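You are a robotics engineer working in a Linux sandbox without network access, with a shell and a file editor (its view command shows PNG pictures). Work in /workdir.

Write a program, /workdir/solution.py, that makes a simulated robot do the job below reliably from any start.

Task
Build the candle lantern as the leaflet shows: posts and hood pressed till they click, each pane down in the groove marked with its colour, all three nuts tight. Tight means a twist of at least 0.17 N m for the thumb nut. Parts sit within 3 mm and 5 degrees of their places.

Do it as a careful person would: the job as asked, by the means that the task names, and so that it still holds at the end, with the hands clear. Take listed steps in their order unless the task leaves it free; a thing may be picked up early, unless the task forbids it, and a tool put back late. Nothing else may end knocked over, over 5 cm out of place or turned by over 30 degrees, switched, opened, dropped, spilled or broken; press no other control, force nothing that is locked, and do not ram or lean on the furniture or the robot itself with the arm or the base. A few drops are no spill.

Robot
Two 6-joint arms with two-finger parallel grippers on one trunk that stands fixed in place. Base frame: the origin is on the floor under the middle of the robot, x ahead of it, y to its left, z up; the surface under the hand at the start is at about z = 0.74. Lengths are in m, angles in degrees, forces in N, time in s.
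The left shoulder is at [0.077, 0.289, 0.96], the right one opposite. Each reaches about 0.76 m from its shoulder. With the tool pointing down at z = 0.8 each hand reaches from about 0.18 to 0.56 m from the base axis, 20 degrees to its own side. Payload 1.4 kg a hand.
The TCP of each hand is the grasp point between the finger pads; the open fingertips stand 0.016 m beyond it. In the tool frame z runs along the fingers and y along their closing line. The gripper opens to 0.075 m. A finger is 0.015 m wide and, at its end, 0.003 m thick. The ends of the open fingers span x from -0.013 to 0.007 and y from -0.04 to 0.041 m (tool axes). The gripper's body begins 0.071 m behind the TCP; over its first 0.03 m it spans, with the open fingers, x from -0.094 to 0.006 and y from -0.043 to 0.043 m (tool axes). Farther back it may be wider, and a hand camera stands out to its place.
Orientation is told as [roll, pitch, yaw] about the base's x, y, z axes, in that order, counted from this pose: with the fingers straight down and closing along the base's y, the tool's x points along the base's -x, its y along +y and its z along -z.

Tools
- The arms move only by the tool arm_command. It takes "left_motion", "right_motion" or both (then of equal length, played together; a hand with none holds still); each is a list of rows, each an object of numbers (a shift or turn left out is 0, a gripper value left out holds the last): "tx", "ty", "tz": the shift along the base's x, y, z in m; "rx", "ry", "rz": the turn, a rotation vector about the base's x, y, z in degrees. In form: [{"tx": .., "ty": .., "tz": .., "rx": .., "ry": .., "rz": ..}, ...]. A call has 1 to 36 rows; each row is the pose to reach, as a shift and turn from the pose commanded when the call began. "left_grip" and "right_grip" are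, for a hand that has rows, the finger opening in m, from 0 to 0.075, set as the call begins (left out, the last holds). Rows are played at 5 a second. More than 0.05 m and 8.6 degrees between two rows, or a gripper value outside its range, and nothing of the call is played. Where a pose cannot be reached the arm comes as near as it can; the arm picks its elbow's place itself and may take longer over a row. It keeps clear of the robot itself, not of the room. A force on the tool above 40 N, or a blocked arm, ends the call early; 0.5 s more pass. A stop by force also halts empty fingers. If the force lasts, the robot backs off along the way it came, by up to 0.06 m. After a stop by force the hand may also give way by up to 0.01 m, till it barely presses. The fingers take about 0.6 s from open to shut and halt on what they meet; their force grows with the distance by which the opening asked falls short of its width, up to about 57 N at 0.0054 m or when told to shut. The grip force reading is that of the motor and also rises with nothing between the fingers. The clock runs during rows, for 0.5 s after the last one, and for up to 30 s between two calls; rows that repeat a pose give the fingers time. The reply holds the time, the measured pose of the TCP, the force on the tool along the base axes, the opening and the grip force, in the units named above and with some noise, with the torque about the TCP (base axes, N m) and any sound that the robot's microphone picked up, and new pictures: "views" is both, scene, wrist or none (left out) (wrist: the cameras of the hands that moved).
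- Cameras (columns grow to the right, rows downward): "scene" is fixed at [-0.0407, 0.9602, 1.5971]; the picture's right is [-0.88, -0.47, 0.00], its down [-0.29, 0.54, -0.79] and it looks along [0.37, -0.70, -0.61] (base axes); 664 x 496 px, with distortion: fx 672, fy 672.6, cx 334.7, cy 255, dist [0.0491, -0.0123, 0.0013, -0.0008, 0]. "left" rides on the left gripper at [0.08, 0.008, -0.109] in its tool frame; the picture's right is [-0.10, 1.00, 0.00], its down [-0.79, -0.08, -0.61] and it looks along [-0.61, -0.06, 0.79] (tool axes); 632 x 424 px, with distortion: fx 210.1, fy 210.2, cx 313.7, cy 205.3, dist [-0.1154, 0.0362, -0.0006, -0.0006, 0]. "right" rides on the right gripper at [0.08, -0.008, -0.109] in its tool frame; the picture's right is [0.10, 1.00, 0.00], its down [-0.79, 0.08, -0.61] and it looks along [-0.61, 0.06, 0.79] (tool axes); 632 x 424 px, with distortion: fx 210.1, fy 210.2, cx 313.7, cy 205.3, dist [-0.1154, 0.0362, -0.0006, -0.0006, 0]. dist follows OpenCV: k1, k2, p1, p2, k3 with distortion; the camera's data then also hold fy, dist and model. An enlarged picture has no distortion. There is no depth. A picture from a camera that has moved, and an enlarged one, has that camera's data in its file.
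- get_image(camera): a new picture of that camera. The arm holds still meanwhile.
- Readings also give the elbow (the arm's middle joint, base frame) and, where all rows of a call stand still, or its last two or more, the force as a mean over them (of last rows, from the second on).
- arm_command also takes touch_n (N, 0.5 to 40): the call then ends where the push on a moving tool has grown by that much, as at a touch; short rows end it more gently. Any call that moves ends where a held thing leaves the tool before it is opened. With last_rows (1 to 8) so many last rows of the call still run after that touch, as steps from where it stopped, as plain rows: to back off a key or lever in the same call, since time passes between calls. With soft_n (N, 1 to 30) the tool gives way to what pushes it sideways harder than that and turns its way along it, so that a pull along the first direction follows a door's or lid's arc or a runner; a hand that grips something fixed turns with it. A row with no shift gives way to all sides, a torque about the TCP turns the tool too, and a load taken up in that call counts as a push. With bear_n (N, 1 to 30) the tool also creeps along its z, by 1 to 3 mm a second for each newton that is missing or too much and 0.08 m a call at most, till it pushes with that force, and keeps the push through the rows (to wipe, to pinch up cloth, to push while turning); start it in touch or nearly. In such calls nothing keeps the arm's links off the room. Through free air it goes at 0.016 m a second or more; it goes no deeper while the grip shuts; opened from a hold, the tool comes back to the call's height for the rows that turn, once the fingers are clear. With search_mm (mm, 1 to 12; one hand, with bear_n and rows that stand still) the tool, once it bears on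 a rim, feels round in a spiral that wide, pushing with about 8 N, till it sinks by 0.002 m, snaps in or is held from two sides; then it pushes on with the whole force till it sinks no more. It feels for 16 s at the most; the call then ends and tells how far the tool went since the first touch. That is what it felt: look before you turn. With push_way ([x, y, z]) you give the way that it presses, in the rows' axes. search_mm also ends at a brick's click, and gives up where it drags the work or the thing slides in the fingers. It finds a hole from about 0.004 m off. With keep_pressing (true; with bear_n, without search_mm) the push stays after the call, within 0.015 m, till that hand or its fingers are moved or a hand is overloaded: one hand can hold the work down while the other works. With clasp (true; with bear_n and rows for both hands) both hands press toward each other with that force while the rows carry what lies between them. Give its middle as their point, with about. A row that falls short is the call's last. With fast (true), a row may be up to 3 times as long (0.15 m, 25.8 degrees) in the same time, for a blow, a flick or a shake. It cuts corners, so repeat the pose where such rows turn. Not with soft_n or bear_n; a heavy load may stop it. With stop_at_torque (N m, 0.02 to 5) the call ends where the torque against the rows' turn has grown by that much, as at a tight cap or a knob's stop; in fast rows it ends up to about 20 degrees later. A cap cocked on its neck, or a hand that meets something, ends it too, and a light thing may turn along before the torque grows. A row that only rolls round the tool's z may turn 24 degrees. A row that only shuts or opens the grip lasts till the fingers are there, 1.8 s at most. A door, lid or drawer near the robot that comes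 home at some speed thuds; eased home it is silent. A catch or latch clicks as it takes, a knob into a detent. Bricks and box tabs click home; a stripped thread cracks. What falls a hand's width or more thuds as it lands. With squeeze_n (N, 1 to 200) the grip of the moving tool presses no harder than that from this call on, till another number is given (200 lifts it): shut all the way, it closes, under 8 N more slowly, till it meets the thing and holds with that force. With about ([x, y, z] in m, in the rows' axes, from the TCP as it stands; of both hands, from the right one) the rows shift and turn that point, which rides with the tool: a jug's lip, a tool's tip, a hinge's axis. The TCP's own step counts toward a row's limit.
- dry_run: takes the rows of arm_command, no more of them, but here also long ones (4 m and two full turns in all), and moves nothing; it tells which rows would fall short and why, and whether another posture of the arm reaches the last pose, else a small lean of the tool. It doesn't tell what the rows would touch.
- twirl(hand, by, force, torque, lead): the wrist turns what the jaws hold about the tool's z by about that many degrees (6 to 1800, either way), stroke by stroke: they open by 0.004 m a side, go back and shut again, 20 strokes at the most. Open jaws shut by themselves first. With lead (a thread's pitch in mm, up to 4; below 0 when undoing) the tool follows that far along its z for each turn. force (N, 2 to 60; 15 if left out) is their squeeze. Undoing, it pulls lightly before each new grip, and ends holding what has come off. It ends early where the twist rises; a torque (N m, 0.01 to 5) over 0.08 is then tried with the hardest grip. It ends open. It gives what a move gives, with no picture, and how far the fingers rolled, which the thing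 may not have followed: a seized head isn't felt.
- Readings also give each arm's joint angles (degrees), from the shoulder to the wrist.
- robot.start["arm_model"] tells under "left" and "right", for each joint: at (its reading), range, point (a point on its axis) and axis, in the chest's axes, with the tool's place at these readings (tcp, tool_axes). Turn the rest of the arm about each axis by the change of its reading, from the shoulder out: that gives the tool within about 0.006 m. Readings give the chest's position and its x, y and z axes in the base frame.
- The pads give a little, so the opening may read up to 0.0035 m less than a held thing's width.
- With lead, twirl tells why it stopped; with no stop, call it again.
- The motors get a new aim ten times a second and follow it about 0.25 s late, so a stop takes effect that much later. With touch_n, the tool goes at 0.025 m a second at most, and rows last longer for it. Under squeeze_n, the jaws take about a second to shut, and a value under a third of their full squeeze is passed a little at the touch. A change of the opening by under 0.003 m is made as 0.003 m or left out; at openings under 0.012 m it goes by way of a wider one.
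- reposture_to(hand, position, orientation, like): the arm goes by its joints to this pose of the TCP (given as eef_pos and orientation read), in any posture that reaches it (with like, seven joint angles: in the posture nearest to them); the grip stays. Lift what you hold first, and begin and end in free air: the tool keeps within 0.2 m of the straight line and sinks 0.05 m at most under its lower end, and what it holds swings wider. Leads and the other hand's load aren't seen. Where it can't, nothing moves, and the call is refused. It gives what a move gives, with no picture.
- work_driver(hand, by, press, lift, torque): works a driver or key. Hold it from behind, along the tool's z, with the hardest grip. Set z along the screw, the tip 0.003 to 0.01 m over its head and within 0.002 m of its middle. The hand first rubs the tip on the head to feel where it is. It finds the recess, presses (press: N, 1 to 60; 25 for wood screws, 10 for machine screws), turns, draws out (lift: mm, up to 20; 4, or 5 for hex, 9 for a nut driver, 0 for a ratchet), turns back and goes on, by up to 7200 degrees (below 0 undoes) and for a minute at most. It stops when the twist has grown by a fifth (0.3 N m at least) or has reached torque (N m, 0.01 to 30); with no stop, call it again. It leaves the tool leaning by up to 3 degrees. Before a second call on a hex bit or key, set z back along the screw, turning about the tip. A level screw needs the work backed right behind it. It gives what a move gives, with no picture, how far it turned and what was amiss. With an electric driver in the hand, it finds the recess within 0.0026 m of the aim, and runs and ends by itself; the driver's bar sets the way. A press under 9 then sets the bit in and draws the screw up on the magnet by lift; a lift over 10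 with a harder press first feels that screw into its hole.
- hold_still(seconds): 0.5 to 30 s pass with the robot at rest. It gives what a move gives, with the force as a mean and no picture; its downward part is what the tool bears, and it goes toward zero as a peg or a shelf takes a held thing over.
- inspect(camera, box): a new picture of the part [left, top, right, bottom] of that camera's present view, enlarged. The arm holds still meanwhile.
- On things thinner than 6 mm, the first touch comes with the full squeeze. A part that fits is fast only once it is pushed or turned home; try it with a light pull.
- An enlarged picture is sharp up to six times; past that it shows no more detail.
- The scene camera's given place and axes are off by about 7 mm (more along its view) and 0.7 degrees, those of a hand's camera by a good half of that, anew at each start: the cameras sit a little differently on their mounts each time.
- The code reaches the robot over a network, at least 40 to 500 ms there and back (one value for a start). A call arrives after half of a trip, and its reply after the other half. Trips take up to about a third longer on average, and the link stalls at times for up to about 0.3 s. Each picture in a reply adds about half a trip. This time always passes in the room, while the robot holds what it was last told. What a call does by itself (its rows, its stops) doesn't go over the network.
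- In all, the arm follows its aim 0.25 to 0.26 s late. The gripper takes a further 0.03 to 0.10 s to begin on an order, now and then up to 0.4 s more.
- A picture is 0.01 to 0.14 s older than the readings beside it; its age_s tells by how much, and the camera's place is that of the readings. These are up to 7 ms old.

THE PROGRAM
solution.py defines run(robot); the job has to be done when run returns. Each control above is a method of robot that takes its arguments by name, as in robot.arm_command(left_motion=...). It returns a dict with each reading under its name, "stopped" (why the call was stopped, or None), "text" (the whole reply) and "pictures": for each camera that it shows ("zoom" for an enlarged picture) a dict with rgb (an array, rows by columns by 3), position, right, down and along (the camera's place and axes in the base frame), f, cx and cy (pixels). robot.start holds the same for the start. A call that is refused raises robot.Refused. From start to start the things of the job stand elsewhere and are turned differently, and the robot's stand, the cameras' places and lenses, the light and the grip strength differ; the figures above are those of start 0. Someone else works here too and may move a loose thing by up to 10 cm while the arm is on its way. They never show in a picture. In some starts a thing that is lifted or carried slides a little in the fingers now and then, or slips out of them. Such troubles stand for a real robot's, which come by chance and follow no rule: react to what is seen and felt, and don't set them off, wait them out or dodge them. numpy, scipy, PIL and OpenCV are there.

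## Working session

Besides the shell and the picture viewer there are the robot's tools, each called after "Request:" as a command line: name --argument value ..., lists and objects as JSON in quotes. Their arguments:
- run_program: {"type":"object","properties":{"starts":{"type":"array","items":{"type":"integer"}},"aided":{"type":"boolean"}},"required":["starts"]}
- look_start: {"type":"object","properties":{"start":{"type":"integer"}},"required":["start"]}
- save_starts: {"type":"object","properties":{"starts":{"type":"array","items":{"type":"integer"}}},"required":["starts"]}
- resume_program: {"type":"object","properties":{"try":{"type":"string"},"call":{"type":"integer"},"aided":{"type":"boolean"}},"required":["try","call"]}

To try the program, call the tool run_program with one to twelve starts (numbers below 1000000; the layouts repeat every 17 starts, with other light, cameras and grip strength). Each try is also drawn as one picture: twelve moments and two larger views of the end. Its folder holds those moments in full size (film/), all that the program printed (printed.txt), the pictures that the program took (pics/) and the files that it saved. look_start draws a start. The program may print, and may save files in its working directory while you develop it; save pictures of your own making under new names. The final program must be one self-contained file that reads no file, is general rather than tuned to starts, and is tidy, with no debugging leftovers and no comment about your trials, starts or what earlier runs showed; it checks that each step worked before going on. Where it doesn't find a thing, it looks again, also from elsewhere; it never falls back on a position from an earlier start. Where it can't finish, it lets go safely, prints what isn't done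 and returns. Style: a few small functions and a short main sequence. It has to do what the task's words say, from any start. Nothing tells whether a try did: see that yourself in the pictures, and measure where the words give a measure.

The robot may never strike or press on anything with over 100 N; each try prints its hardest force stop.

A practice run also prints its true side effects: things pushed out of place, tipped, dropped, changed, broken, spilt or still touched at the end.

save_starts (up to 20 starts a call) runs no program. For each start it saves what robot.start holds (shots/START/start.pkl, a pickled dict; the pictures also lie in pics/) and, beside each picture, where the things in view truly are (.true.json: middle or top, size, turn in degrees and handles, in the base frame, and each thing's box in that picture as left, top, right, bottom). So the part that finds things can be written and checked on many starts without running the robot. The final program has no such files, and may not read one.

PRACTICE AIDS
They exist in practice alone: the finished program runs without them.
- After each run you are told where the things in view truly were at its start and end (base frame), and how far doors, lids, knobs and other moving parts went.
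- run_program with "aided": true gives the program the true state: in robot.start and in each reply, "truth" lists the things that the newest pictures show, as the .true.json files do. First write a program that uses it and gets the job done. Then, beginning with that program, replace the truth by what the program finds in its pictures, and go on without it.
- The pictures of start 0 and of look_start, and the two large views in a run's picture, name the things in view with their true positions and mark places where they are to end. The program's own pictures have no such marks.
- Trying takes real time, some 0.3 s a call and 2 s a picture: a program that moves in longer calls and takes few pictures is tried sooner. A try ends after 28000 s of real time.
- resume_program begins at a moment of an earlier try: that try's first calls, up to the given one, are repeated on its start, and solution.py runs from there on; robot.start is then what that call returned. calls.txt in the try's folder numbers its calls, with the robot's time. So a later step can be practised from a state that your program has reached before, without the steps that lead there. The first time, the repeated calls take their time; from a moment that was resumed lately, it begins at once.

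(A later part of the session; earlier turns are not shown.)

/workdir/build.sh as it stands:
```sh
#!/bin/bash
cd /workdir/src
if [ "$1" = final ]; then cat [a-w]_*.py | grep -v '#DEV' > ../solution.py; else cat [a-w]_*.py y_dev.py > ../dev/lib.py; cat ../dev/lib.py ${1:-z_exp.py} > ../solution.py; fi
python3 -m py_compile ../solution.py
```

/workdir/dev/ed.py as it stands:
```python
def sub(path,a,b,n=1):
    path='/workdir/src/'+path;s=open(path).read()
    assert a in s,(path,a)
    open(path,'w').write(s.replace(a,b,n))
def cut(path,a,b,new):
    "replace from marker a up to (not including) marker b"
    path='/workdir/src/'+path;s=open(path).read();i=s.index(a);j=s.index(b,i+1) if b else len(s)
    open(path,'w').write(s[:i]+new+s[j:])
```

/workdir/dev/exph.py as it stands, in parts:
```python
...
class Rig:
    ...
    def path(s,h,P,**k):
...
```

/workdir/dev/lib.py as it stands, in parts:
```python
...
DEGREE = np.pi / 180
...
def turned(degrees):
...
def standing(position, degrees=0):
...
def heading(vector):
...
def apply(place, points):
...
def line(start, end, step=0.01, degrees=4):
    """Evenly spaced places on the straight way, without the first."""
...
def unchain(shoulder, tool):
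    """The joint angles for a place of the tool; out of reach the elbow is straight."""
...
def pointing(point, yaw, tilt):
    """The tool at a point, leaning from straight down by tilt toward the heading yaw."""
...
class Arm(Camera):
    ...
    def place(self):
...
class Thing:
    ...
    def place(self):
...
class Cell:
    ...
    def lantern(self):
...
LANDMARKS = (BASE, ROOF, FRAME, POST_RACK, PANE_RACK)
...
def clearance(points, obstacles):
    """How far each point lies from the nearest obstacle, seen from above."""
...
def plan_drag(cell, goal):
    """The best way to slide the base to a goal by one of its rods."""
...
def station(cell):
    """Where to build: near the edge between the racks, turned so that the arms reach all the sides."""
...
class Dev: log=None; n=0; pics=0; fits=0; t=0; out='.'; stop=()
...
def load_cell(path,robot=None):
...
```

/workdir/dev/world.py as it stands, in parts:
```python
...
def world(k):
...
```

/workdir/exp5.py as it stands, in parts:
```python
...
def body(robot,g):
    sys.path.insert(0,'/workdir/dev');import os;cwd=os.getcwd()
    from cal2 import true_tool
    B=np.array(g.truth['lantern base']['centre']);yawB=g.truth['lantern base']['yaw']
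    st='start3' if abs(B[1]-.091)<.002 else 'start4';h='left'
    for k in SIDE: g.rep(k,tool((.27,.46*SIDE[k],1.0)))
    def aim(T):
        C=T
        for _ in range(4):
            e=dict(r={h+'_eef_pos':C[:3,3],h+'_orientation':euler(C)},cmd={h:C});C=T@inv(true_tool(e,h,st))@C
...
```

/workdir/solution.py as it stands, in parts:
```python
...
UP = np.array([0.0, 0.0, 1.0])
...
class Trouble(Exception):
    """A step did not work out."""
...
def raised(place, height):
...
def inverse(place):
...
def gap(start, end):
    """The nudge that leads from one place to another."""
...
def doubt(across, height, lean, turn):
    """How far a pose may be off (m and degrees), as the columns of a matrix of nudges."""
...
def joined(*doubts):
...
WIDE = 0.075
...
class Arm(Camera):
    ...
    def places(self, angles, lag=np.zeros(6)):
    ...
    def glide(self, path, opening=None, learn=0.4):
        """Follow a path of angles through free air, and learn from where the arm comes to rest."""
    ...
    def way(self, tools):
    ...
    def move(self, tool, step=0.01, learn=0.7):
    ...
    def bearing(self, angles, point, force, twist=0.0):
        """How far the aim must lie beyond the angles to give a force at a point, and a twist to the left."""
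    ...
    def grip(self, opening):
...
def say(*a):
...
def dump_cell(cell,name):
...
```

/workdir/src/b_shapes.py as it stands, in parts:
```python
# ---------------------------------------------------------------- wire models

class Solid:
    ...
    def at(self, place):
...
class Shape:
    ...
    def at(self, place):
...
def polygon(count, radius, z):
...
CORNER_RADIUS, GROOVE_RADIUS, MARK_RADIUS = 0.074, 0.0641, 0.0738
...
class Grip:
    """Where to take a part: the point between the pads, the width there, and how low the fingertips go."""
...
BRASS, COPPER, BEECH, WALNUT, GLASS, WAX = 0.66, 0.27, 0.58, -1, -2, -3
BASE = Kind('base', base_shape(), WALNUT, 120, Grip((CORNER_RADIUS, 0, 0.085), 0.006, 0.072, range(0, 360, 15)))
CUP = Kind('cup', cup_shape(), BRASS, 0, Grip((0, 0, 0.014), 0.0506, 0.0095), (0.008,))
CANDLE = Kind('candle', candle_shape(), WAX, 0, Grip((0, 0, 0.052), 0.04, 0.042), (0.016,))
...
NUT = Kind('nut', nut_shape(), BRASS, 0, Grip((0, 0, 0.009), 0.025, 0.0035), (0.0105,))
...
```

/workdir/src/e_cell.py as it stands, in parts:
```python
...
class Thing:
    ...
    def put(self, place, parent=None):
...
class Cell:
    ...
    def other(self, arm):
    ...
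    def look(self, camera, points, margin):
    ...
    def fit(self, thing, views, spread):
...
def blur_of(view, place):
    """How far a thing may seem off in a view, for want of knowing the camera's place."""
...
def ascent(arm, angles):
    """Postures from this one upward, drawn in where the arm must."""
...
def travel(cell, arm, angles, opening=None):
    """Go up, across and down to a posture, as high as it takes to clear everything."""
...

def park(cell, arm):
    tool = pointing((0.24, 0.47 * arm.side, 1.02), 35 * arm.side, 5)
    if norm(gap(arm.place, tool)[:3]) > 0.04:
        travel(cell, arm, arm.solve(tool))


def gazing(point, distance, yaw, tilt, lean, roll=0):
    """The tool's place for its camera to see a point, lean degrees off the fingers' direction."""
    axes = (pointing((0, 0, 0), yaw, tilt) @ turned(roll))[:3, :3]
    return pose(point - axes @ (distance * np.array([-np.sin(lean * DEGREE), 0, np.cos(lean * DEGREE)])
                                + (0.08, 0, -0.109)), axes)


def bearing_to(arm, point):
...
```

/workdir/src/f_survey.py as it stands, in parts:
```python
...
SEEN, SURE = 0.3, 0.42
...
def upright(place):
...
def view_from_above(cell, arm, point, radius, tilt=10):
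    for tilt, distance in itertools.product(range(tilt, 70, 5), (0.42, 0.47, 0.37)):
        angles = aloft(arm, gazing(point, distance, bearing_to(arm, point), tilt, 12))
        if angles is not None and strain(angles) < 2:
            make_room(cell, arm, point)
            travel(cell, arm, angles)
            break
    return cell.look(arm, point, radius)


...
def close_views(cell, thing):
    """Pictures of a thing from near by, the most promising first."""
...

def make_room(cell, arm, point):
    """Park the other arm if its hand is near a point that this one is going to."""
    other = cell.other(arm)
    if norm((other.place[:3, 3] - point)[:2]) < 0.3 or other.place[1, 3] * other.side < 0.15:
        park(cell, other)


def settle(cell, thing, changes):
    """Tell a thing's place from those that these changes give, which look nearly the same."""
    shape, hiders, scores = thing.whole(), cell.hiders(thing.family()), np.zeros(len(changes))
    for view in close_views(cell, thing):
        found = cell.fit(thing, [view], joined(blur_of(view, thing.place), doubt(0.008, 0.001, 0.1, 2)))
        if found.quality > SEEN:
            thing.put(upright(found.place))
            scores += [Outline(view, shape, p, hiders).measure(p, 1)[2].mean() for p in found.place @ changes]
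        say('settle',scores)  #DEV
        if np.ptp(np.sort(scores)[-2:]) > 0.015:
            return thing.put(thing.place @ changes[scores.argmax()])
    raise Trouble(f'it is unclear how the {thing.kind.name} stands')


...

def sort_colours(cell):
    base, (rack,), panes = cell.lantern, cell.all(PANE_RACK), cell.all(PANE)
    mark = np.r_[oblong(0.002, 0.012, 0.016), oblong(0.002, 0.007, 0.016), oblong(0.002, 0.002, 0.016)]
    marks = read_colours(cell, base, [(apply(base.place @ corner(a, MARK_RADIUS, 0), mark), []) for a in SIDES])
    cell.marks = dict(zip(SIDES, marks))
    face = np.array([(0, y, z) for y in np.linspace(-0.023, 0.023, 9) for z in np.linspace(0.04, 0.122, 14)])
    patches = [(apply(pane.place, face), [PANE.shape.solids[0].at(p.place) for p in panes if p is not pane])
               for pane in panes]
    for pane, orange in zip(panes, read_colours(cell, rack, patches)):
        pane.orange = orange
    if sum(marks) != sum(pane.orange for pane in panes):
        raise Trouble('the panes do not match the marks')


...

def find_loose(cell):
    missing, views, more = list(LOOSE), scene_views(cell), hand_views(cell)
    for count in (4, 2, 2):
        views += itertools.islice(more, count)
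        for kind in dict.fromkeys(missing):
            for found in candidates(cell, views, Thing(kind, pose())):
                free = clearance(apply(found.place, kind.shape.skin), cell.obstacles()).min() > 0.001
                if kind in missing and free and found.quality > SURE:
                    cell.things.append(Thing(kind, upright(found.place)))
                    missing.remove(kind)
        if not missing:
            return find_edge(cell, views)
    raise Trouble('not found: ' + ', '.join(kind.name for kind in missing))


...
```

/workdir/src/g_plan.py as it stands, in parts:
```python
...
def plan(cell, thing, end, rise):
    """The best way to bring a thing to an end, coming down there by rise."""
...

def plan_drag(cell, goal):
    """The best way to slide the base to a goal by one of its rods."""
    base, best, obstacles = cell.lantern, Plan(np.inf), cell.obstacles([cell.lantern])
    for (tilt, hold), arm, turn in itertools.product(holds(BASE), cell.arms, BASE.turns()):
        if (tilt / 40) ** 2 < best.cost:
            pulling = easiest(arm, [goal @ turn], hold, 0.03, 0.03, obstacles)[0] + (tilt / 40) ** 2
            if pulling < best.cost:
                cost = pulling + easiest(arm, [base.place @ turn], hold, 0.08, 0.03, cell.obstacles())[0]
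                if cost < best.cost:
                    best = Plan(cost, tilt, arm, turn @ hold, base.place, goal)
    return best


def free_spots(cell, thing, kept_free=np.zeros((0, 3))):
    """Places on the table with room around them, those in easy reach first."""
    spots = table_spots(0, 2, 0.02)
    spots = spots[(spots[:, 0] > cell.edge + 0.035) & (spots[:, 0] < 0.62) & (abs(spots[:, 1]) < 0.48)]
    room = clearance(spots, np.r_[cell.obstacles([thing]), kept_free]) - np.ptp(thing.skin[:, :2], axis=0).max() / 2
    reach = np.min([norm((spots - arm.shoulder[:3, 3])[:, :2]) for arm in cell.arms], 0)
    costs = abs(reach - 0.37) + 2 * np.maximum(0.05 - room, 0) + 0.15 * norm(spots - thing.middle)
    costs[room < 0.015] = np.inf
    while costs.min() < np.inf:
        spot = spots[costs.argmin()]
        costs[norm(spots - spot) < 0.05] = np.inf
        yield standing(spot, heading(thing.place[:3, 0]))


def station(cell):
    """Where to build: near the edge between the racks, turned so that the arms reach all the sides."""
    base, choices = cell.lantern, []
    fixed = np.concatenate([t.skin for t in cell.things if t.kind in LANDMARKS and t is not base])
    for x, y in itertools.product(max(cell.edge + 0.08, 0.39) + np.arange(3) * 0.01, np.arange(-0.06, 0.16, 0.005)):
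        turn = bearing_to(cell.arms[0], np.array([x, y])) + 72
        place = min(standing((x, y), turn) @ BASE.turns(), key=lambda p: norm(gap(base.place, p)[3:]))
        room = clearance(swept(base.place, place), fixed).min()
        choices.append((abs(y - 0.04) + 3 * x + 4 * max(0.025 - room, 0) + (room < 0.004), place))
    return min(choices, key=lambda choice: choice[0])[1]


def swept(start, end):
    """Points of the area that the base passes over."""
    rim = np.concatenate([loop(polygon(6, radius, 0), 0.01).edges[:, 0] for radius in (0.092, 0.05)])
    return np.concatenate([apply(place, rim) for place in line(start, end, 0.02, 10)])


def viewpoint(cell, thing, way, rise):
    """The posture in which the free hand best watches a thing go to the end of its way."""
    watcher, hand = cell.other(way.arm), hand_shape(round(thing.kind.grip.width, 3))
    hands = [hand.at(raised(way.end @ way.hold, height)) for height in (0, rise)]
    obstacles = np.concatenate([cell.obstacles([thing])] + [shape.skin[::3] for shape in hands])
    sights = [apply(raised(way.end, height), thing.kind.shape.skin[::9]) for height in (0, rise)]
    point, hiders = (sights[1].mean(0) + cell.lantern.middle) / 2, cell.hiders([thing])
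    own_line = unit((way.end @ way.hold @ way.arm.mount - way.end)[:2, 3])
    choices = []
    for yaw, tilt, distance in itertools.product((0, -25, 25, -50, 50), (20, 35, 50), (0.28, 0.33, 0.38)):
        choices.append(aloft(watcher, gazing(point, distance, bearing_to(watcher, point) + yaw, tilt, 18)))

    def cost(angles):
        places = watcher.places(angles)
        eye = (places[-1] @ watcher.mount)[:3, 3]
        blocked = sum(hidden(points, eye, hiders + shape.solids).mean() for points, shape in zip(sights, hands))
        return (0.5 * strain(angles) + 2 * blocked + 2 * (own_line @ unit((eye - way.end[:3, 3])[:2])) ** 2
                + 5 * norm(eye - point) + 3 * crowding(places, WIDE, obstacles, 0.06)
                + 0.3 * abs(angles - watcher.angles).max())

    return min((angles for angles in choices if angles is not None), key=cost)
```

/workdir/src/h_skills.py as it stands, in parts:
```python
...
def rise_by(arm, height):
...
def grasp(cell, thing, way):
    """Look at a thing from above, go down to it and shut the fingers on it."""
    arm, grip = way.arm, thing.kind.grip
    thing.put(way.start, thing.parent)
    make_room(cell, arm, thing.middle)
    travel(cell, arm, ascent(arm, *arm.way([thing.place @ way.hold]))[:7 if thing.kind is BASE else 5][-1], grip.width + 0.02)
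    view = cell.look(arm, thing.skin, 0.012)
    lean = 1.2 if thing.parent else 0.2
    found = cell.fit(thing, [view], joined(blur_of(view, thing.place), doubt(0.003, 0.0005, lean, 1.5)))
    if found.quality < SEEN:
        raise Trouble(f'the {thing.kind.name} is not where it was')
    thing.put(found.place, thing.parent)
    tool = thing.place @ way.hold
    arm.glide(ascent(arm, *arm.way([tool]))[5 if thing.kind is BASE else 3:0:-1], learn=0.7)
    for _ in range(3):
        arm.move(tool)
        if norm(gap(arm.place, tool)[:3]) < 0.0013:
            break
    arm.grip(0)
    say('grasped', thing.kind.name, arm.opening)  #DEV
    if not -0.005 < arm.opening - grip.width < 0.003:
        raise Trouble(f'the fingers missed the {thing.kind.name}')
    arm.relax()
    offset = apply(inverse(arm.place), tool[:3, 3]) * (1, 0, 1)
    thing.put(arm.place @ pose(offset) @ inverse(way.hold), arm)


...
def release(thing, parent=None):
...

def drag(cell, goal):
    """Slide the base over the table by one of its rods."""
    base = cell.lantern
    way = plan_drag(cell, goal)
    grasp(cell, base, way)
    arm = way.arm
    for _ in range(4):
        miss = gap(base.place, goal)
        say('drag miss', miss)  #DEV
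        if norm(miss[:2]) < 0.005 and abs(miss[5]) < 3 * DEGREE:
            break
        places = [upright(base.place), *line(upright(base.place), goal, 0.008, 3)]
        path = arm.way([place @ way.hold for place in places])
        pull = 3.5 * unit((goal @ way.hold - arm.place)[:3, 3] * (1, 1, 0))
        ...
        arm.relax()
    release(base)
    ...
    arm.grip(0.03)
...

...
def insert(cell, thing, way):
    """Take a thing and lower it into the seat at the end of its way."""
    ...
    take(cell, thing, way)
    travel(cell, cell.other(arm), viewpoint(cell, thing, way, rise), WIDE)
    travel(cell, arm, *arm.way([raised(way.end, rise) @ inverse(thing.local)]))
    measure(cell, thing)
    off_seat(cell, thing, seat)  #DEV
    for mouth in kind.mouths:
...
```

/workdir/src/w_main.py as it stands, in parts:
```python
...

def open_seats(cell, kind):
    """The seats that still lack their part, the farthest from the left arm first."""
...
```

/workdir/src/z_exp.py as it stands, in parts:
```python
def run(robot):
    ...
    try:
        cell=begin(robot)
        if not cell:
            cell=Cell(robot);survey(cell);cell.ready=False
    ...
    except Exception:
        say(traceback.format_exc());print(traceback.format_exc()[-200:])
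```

View /workdir/tmp/a.png

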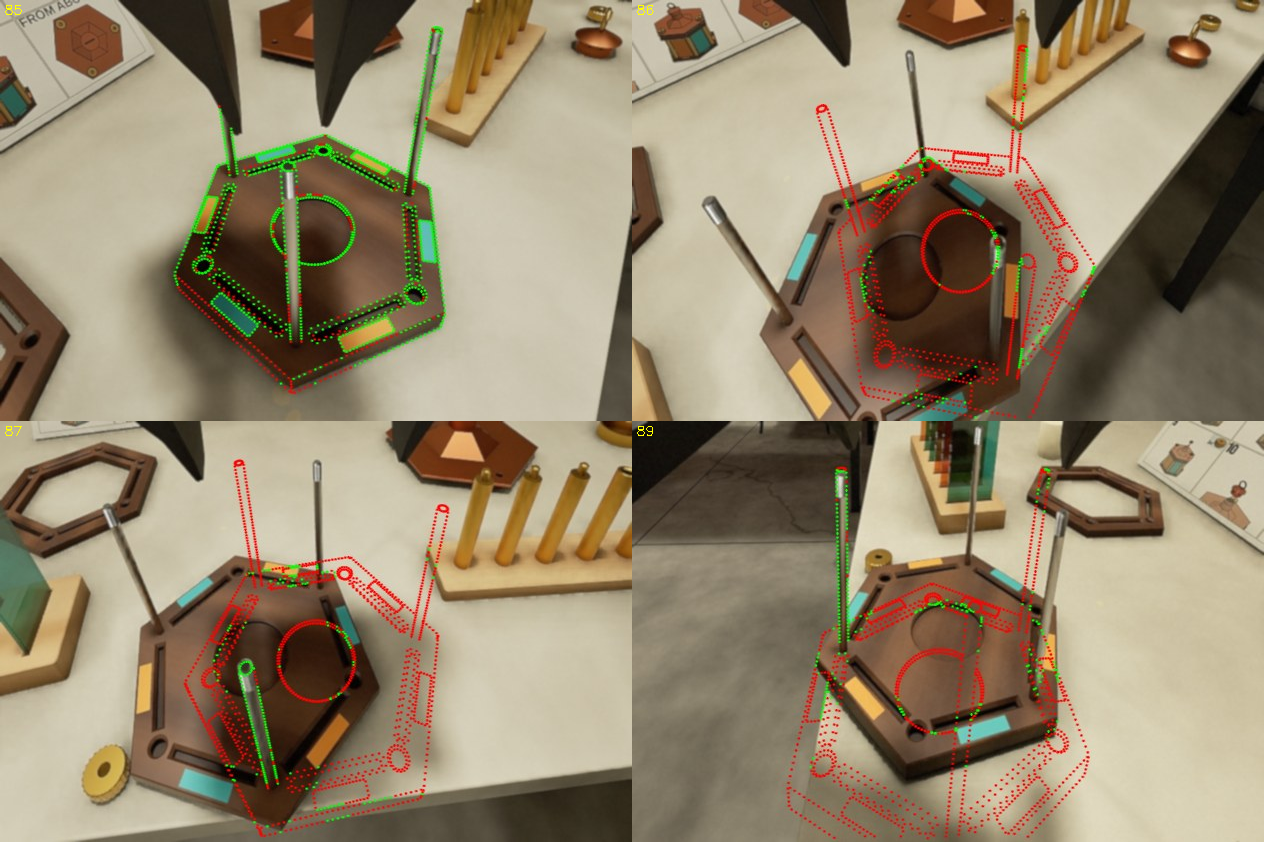

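```bash
cd /workdir; ./build.sh; cat > dev/d1.py <<'E'
from lib import *
Dev.out='/workdir/tmp'
cell=load_cell('/workdir/runs/012_start9/ck0102.cell')
b=cell.lantern;print(b.place[:3,3],heading(b.place[:3,0]));g=station(cell);print(g[:3,3],heading(g[:3,0]),cell.edge)
c2=load_cell('/workdir/runs/012_start9/ck0159.cell');print(c2.lantern.place[:3,3],heading(c2.lantern.place[:3,0]))
w=plan_drag(cell,g);rod=(w.hold[:3,3]);print(rod,w.tilt,w.arm.name)
a=round(heading(rod)/120)*120
rod=apply(turned(a),np.array([.074,0,0]))
P=[apply(p,rod)[:2] for p in [b.place,*line(b.place,c2.lantern.place,.001,.3)]]
for L in (.09,.1,.11,.12,.14,.16,.2,.3):
    th=(heading(b.place[:3,0])+a)*DEGREE
    for p,q in zip(P,P[1:]): th+=((q-p)@(-np.sin(th),np.cos(th)))/L
    print(L,th/DEGREE-a,P[-1]-.074*np.array([np.cos(th),np.sin(th)]))
for arm in cell.arms: print(unchain(arm.shoulder,pointing((0.24, 0.47 * arm.side, 1.02), 35 * arm.side, 5))/DEGREE)
E
cd dev; python3 d1.py; grep -h -A8 'lantern base' ../shots/9/pics/000_scene.true.json | head -20
```

```text
[0.5192 0.0779 0.74  ] -2.427111557595659
[0.43 0.04 0.74] 36.90418321297388 0.35
[0.4268 0.0457 0.74  ] 37.90550681971247
[-0.038   0.0651  0.0894] 18 left
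0.09 67.54324854162633 [0.4316 0.0832]
0.1 63.42654718489345 [0.4321 0.0779]
0.11 59.60671391729102 [0.4322 0.073 ]
0.12 56.08800883723782 [0.432  0.0684]
0.14 49.90340033777636 [0.4311 0.0605]
0.16 44.71919267611031 [0.4296 0.054 ]
0.2 36.6718198199639 [0.4262 0.0442]
0.3 24.61093063090817 [0.4185 0.0306]
[42.4796  0.2348  4.5793 -9.7717 -0.6501 -7.4514]
[-42.4796   0.2348   4.5793  -9.7717   0.6501   7.4514]
{"time_s": 0.0, "things": [{"name": "lantern base", "centre": [0.52, 0.077, 0.815], "size": [0.184, 0.159, 0.149], "yaw": -2.0, "tilt": 0, "foot_top_z": [0.74, 0.889], "box": [255, 263, 338, 326]}, {"name": "column sleeve", "centre": [0.484, -0.202, 0.804], "size": [0.013, 0.013, 0.096], "yaw": -92.0, "tilt": 0, "foot_top_z": [0.756, 0.852], "box": [390, 212, 400, 241]}, {"name": "column sleeve", "centre": [0.483, -0.238, 0.804], "size": [0.013, 0.013, 0.096], "yaw": -92.0, "tilt": 0, "foot_top_z": [0.756, 0.852], "box": [401, 204, 411, 233]}, {"name": "column sleeve", "centre": [0.481, -0.274, 0.804], "size": [0.013, 0.013, 0.096], "yaw": -92.0, "tilt": 0, "foot_top_z": [0.756, 0.852], "box": [411, 196, 422, 225]}, {"name": "candle cup", "centre": [0.664, -0.384, 0.749], "size": [0.051, 0.051, 0.018], "yaw": -43.0, "tilt": 0, "foot_top_z": [0.74, 0.758], "box": [378, 154, 398, 172]}, {"name": "lantern candle", "centre": [0.63, 0.435, 0.775], "size": [0.04, 0.04, 0.07], "yaw": -89.0, "tilt": 0, "foot_top_z": [0.74, 0.81], "box": [108, 362, 140, 392]}, {"name": "slotted frame", "centre": [0.643, 0.292, 0.746], "size": [0.184, 0.159, 0.012], "yaw": -179.0, "tilt": 0, "foot_top_z": [0.74, 0.752], "box": [139, 293, 228, 372]}, {"name": "orange pane", "centre": [0.446, 0.426, 0.808], "size": [0.052, 0.003, 0.125], "yaw": 8.0, "tilt": 1, "foot_top_z": [0.746, 0.871], "box":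 [157, 418, 194, 455]}, {"name": "teal pane", "centre": [0.451, 0.391, 0.808], "size": [0.052, 0.003, 0.125], "yaw": 8.0, "tilt": 1, "foot_top_z": [0.746, 0.871], "box": [173, 401, 208, 438]}, {"name": "orange pane", "centre": [0.465, 0.284, 0.808], "size": [0.052, 0.003, 0.125], "yaw": 8.0, "tilt": 1, "foot_top_z": [0.746, 0.871], "box": [218, 353, 248, 392]}, {"name": "teal pane", "centre": [0.456, 0.355, 0.808], "size": [0.052, 0.003, 0.125], "yaw": 8.0, "tilt": 1, "foot_top_z": [0.746, 0.871], "box": [189, 384, 222, 423]}, {"name": "orange pane", "centre": [0.46, 0.319, 0.808], "size": [0.052, 0.003, 0.125], "yaw": 8.0, "tilt": 1, "foot_top_z": [0.746, 0.871], "box": [204, 369, 235, 407]}, {"name": "teal pane", "centre": [0.47, 0.248, 0.808], "size": [0.052, 0.003, 0.125], "yaw": 8.0, "tilt": 1, "foot_top_z": [0.746, 0.871], "box": [232, 339, 260, 378]}, {"name": "copper roof", "centre": [0.669, -0.17, 0.773], "size": [0.184, 0.159, 0.066], "yaw": -168.0, "tilt": 0, "foot_top_z": [0.74, 0.806], "box": [297, 177, 362, 234]}, {"name": "corner post", "centre": [0.489, -0.094, 0.804], "size": [0.013, 0.013, 0.115], "yaw": -92.0, "tilt": 0, "foot_top_z": [0.747, 0.862], "box": [358, 237, 366, 267]}, {"name": "thumb nut", "centre": [0.375, -0.051, 0.747], "size": [0.025, 0.025, 0.014], "yaw": 41.0, "tilt": 0, "foot_top_z": [0.74, 0.754], "box": [378, 304, 390, 315]}]}
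```

```bash
cd /workdir; cat > tmp/e.py <<'E'
import sys;sys.path.insert(0,'/workdir/dev')
from ed import *
sub('b_shapes.py',"Grip((CORNER_RADIUS, 0, 0.085), 0.006, 0.072, range(0, 360, 15)))",
 "\n            Grip((CORNER_RADIUS, 0, 0.12), 0.006, 0.107, (90, 70, 110, 270, 250, 290)))")
sub('b_shapes.py',"WALNUT, 120, \n","WALNUT, 120,\n")
cut('e_cell.py','def park(','def gazing(','''def park(cell, arm):
    angles = np.array([42 * arm.side, 2, 6, -14, 0, -7 * arm.side]) * DEGREE
    if abs(arm.angles - angles).max() > 0.1:
        travel(cell, arm, angles)


def go_alone(cell, arm, angles, opening=None):
    """Travel with the other arm out of the way."""
    park(cell, cell.other(arm))
    travel(cell, arm, angles, opening)


''')
cut('f_survey.py','def make_room(','def settle(','')
sub('f_survey.py','''            make_room(cell, arm, point)
            travel(cell, arm, angles)
''','''            (travel if abs(point[1]) > 0.25 else go_alone)(cell, arm, angles)
''')
sub('f_survey.py','''        make_room(cell, arm, point)
        travel(cell, arm, angles, WIDE)
''','''        go_alone(cell, arm, angles, WIDE)
''')
sub('f_survey.py','''    sort_colours(cell)
    find_loose(cell)''','''    find_loose(cell)''')
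cut('g_plan.py','def plan_drag(','def free_spots(','')
sub('g_plan.py','''    hands = [hand.at(raised(way.end @ way.hold, height)) for height in (0, rise)]''',
'''    hands = [hand.at(raised(way.end @ way.hold, height)) for height in (0, rise, rise + 0.04)]''')
sub('h_skills.py','''    make_room(cell, arm, thing.middle)
    travel(cell, arm, ascent(arm, *arm.way([thing.place @ way.hold]))[:7 if thing.kind is BASE else 5][-1], grip.width + 0.02)''',
'''    go_alone(cell, arm, ascent(arm, *arm.way([thing.place @ way.hold]))[:5][-1], grip.width + 0.02)''')
sub('h_skills.py','[5 if thing.kind is BASE else 3:0:-1]','[3:0:-1]')
cut('h_skills.py','def drag(','# ------','''def shift_base(cell, way):
    """Carry the base by one of its rods, low over the table."""
    base, arm = cell.lantern, way.arm
    grasp(cell, base, way)
    start, weight = upright(base.place), arm.bearing(arm.angles, base.middle, 3 * UP)
    arm.droop = arm.droop + weight
    arm.move(raised(start, 0.025) @ way.hold, 0.005)
    cell.fit(base, [cell.look(arm, base.skin, 0.012)], doubt(.004,.004,3,3))  #DEV
    arm.glide(arm.way([raised(place, 0.025) @ way.hold for place in line(start, way.end, 0.012, 5)]))
    cell.fit(base, [cell.look(arm, base.skin, 0.012)], doubt(.004,.004,3,3))  #DEV
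    arm.droop = arm.droop - weight
    arm.move(raised(way.end, -0.002) @ way.hold, 0.005, 0)
    release(base)
    base.put(upright(base.place))
    arm.grip(0.03)
    rise_by(arm, 0.05)


''')
sub('h_skills.py','''    travel(cell, cell.other(arm), viewpoint(cell, thing, way, rise), WIDE)
    travel(cell, arm, *arm.way([raised(way.end, rise) @ inverse(thing.local)]))
''','''    travel(cell, arm, *arm.way([raised(way.end, rise) @ inverse(thing.local)]))
    travel(cell, cell.other(arm), viewpoint(cell, thing, way, rise), WIDE)
''')
cut('w_main.py','    drag(cell, goal)','def open_seats(','''    way = plan(cell, base, goal, 0.025)
    say('BASE WAY', way.cost, way.tilt, way.arm.name, gap(way.start, way.end))  #DEV
    shift_base(cell, way)
    for view in close_views(cell, base):
        found = cell.fit(base, [view], joined(blur_of(view, base.place), doubt(0.006, 0.0005, 0.1, 5)))
        if found.quality > SURE:
            base.put(upright(found.place))
            return sort_colours(cell)
    raise Trouble('base lost')


''')
sub('z_exp.py','''        say(traceback.format_exc());''','''        say(traceback.format_exc());cell and dump_cell(cell,'crash');''')
sub('z_exp.py','''    try:
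        cell=begin''','''    cell=None
    try:
        cell=begin''')
E
python3 tmp/e.py; ./build.sh; grep -n make_room solution.py; cat > dev/s2.py <<'E'
from world import *
for k in map(int,sys.argv[1:]):
    cell=world(k);t0=time.time();goal=station(cell);cell.things=[t for t in cell.things if t.kind is not NUT];w=plan(cell,cell.lantern,goal,.025)
    print(f'{k} goal {goal[:2,3].round(3)} turn {gap(w.start,w.end)[5]/DEGREE:.0f} cost {w.cost:.1f}{w.arm and w.arm.name[0]}{w.arm and w.tilt:.0f} ({time.time()-t0:.0f}s)')
    a=cell.arms[0];print(a.places(np.array([42 , 2, 6, -14, 0, -7 ]) * DEGREE)[-1][:3,3]) if k==0 else 0
E
cd dev; python3 s2.py 0 1 2 3 4 5 6 7 8 9 10 11 12 13 14 15 16 2>&1 | tail -20
```

```text
0 goal [0.39 0.04] turn -100 cost 0.3l18 (1s)
[0.2504 0.4787 1.0039]
1 goal [0.39 0.04] turn -78 cost 0.1l10 (0s)
2 goal [0.426 0.04 ] turn -82 cost 0.3l18 (0s)
3 goal [0.426 0.095] turn -20 cost 0.4l18 (0s)
4 goal [0.416 0.045] turn -86 cost 0.3l18 (1s)
5 goal [0.432 0.025] turn 34 cost 0.2r18 (0s)
6 goal [0.428 0.04 ] turn -89 cost 0.3l18 (1s)
7 goal [0.444 0.04 ] turn 37 cost 0.5r26 (0s)
8 goal [0.438 0.06 ] turn 5 cost 1.7r50 (1s)
9 goal [0.434 0.04 ] turn -81 cost 0.3l10 (1s)
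10 goal [0.43  0.095] turn -30 cost 1.5l34 (1s)
11 goal [0.39 0.04] turn -50 cost 0.3l18 (0s)
12 goal [0.39 0.04] turn -78 cost 0.2l10 (0s)
13 goal [0.436 0.07 ] turn -80 cost 0.6l26 (1s)
14 goal [0.436 0.055] turn -9 cost 0.4l18 (0s)
15 goal [0.422 0.04 ] turn -75 cost 0.3l18 (0s)
16 goal [0.39 0.04] turn -115 cost 0.2l10 (1s)
```

```bash
cd /workdir; cat > tmp/e.py <<'E'
import sys;sys.path.insert(0,'/workdir/dev')
from ed import *
cut('g_plan.py','def station(','def viewpoint(','''def station(cell):
    """Where to build: near the edge between the racks, turned so that the arms reach all the sides."""
    base, choices = cell.lantern, []
    fixed = np.concatenate([t.skin for t in cell.things if t.kind in LANDMARKS and t is not base])
    for x, y in itertools.product(max(cell.edge + 0.08, 0.39) + np.arange(3) * 0.01, np.arange(-0.06, 0.16, 0.005)):
        place = standing((x, y), bearing_to(cell.arms[0], np.array([x, y])) + 72)
        room = clearance(swept(base.place, place), fixed).min()
        choices.append((abs(y - 0.04) + 3 * x + 4 * max(0.022 - room, 0) + (room < 0.004), place))
    return min(choices, key=lambda choice: choice[0])[1]


def swept(start, end):
    """Points of the area that the base passes over."""
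    disc = np.concatenate([polygon(48, radius, 0) for radius in (0.092, 0.07, 0.045, 0.02)])
    return np.concatenate([disc + point for point in np.linspace(start[:3, 3], end[:3, 3], 8)])


''')
E
python3 tmp/e.py; ./build.sh; cd dev; python3 s2.py 0 1 2 3 4 5 6 7 8 9 10 11 12 13 14 15 16 2>&1 | tail -20; echo post > ../tmp/stop.txt
```

```text
0 goal [0.39 0.04] turn -100 cost 0.3l18 (1s)
[0.2504 0.4787 1.0039]
1 goal [0.39 0.04] turn -78 cost 0.1l10 (0s)
2 goal [0.426 0.04 ] turn -82 cost 0.3l18 (0s)
3 goal [0.426 0.1  ] turn -20 cost 0.4l18 (0s)
4 goal [0.416 0.04 ] turn -86 cost 0.3l18 (1s)
5 goal [0.432 0.02 ] turn 33 cost 0.2r18 (0s)
6 goal [0.428 0.04 ] turn -89 cost 0.3l18 (0s)
7 goal [0.444 0.04 ] turn 37 cost 0.5r26 (0s)
8 goal [0.438 0.06 ] turn 5 cost 1.7r50 (0s)
9 goal [0.434 0.04 ] turn -81 cost 0.3l10 (0s)
10 goal [0.43  0.095] turn -30 cost 1.5l34 (0s)
11 goal [0.39 0.04] turn -50 cost 0.3l18 (0s)
12 goal [0.39 0.04] turn -78 cost 0.2l10 (0s)
13 goal [0.436 0.07 ] turn -80 cost 0.6l26 (0s)
14 goal [0.436 0.06 ] turn -9 cost 0.4l18 (0s)
15 goal [0.422 0.04 ] turn -75 cost 0.3l18 (0s)
16 goal [0.39 0.04] turn -115 cost 0.2l10 (0s)
```

Request:
run_program --starts '[9,12,5]'

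```text
start 9: the program ran to its end; ended at 590 s after 352 calls; force stops 0; side effects: lan post1 is still touched; picture: runs/013_start9/film.png
truly, at the start (base frame, m): lantern base middle [0.52, 0.077, 0.815], turned -2.0 degrees; column sleeve middle [0.484, -0.202, 0.804], turned -92.0 degrees; column sleeve middle [0.483, -0.238, 0.804], turned -92.0 degrees; column sleeve middle [0.481, -0.274, 0.804], turned -92.0 degrees; candle cup middle [0.664, -0.384, 0.749], turned -43.0 degrees; lantern candle middle [0.63, 0.435, 0.775], turned -89.0 degrees; slotted frame middle [0.643, 0.292, 0.746], turned -179.0 degrees; orange pane middle [0.446, 0.426, 0.808], turned 8.0 degrees; teal pane middle [0.451, 0.391, 0.808], turned 8.0 degrees; orange pane middle [0.465, 0.284, 0.808], turned 8.0 degrees; teal pane middle [0.456, 0.355, 0.808], turned 8.0 degrees; orange pane middle [0.46, 0.319, 0.808], turned 8.0 degrees; teal pane middle [0.47, 0.248, 0.808], turned 8.0 degrees; copper roof middle [0.669, -0.17, 0.773], turned -168.0 degrees; corner post middle [0.489, -0.094, 0.804], turned -92.0 degrees; thumb nut middle [0.375, -0.051, 0.747], turned 41.0 degrees
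truly, at the end (base frame, m): lantern base middle [0.454, 0.041, 0.815], turned -73.0 degrees; column sleeve middle [0.475, -0.03, 0.804], turned -58.0 degrees; column sleeve middle [0.504, 0.096, 0.804], turned -43.0 degrees; column sleeve middle [0.381, 0.057, 0.804], turned -43.0 degrees; candle cup middle [0.454, 0.041, 0.76], turned -10.0 degrees; lantern candle middle [0.455, 0.041, 0.789], turned -146.0 degrees; slotted frame middle [0.643, 0.292, 0.746], turned -179.0 degrees; orange pane middle [0.446, 0.426, 0.808], turned 8.0 degrees; teal pane middle [0.451, 0.391, 0.808], turned 8.0 degrees; orange pane middle [0.465, 0.284, 0.808], turned 8.0 degrees; teal pane middle [0.456, 0.355, 0.808], turned 8.0 degrees; orange pane middle [0.46, 0.319, 0.808], turned 8.0 degrees; teal pane middle [0.47, 0.248, 0.808], turned 8.0 degrees; copper roof middle [0.669, -0.17, 0.773], turned -168.0 degrees; corner post middle [0.526, 0.025, 0.805], turned -58.0 degrees; thumb nut middle [0.397, -0.464, 0.747], turned -19.0 degrees
", line 772, in command
    raise Trouble(reply['stopped'] or 'the arm falls short')
<run_path>.Trouble: stopped in row 9 (right hand): the arm was blocked; the commanded pose is now the measured one

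start 12: the program ran to its end; ended at 222 s after 106 calls; force stops 0; side effects: none; picture: runs/013_start12/film.png
truly, at the start (base frame, m): lantern base middle [0.517, 0.029, 0.815], turned -8.0 degrees; column sleeve middle [0.384, -0.226, 0.804], turned -97.0 degrees; column sleeve middle [0.38, -0.262, 0.804], turned -97.0 degrees; column sleeve middle [0.376, -0.298, 0.804], turned -97.0 degrees; candle cup middle [0.519, -0.461, 0.749], turned -34.0 degrees; lantern candle middle [0.593, 0.454, 0.775], turned -120.0 degrees; slotted frame middle [0.621, 0.322, 0.746], turned -4.0 degrees; orange pane middle [0.421, 0.391, 0.808], turned -17.0 degrees; teal pane middle [0.41, 0.357, 0.808], turned -17.0 degrees; orange pane middle [0.379, 0.254, 0.808], turned -17.0 degrees; teal pane middle [0.4, 0.323, 0.808], turned -17.0 degrees; orange pane middle [0.389, 0.288, 0.808], turned -17.0 degrees; teal pane middle [0.368, 0.219, 0.808], turned -17.0 degrees; copper roof middle [0.547, -0.2, 0.773], turned -72.0 degrees; corner post middle [0.397, -0.119, 0.804], turned -97.0 degrees; thumb nut middle [0.597, 0.195, 0.747], turned -7.0 degrees
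truly, at the end (base frame, m): lantern base middle [0.517, 0.029, 0.815], turned -8.0 degrees; column sleeve middle [0.384, -0.226, 0.804], turned -97.0 degrees; column sleeve middle [0.38, -0.262, 0.804], turned -97.0 degrees; column sleeve middle [0.376, -0.298, 0.804], turned -97.0 degrees; candle cup middle [0.519, -0.461, 0.749], turned -34.0 degrees; lantern candle middle [0.593, 0.454, 0.775], turned -120.0 degrees; slotted frame middle [0.621, 0.322, 0.746], turned -4.0 degrees; orange pane middle [0.421, 0.391, 0.808], turned -17.0 degrees; teal pane middle [0.41, 0.357, 0.808], turned -17.0 degrees; orange pane middle [0.379, 0.254, 0.808], turned -17.0 degrees; teal pane middle [0.4, 0.323, 0.808], turned -17.0 degrees; orange pane middle [0.389, 0.288, 0.808], turned -17.0 degrees; teal pane middle [0.368, 0.219, 0.808], turned -17.0 degrees; copper roof middle [0.547, -0.2, 0.773], turned -72.0 degrees; corner post middle [0.397, -0.119, 0.804], turned -97.0 degrees; thumb nut middle [0.597, 0.195, 0.747], turned -7.0 degrees
 find_loose(cell)
    ~~~~~~~~~~^^^^^^
  File "solution.py", line 1294, in find_loose
    raise Trouble('not found: ' + ', '.join(kind.name for kind in missing))
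<run_path>.Trouble: not found: candle

start 5: the program ran to its end; ended at 344 s after 148 calls; force stops 0; side effects: none; picture: runs/013_start5/film.png
truly, at the start (base frame, m): lantern base middle [0.532, -0.015, 0.815], turned 2.0 degrees; column sleeve middle [0.473, -0.284, 0.804], turned -85.0 degrees; column sleeve middle [0.476, -0.32, 0.804], turned -85.0 degrees; column sleeve middle [0.479, -0.355, 0.804], turned -85.0 degrees; candle cup middle [0.773, -0.418, 0.749], turned -154.0 degrees; lantern candle middle [0.685, 0.424, 0.775], turned -35.0 degrees; slotted frame middle [0.652, 0.242, 0.746], turned 84.0 degrees; orange pane middle [0.455, 0.331, 0.808], turned 14.0 degrees; teal pane middle [0.464, 0.296, 0.808], turned 14.0 degrees; orange pane middle [0.489, 0.191, 0.808], turned 14.0 degrees; teal pane middle [0.472, 0.261, 0.808], turned 14.0 degrees; orange pane middle [0.481, 0.226, 0.808], turned 14.0 degrees; teal pane middle [0.498, 0.156, 0.808], turned 14.0 degrees; copper roof middle [0.61, -0.232, 0.773], turned -90.0 degrees; corner post middle [0.463, -0.176, 0.804], turned -85.0 degrees; thumb nut middle [0.408, -0.019, 0.747], turned -98.0 degrees
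truly, at the end (base frame, m): lantern base middle [0.442, 0.0, 0.815], turned 29.0 degrees; column sleeve middle [0.473, -0.284, 0.804], turned -85.0 degrees; column sleeve middle [0.476, -0.32, 0.804], turned -85.0 degrees; column sleeve middle [0.479, -0.355, 0.804], turned -85.0 degrees; candle cup middle [0.773, -0.418, 0.749], turned -154.0 degrees; lantern candle middle [0.685, 0.424, 0.775], turned -35.0 degrees; slotted frame middle [0.652, 0.242, 0.746], turned 84.0 degrees; orange pane middle [0.455, 0.331, 0.808], turned 14.0 degrees; teal pane middle [0.464, 0.296, 0.808], turned 14.0 degrees; orange pane middle [0.489, 0.191, 0.808], turned 14.0 degrees; teal pane middle [0.472, 0.261, 0.808], turned 14.0 degrees; orange pane middle [0.481, 0.226, 0.808], turned 14.0 degrees; teal pane middle [0.498, 0.156, 0.808], turned 14.0 degrees; copper roof middle [0.61, -0.232, 0.773], turned -90.0 degrees; corner post middle [0.463, -0.176, 0.804], turned -85.0 degrees; thumb nut middle [0.384, -0.12, 0.747], turned -97.0 degrees
kind.name, [round(w.cost, 2) for w in ways], way.end[:2, 3])  #DEV
                                                                    ~~~~~~~^^^^^^^
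TypeError: 'NoneType' object is not subscriptable
```

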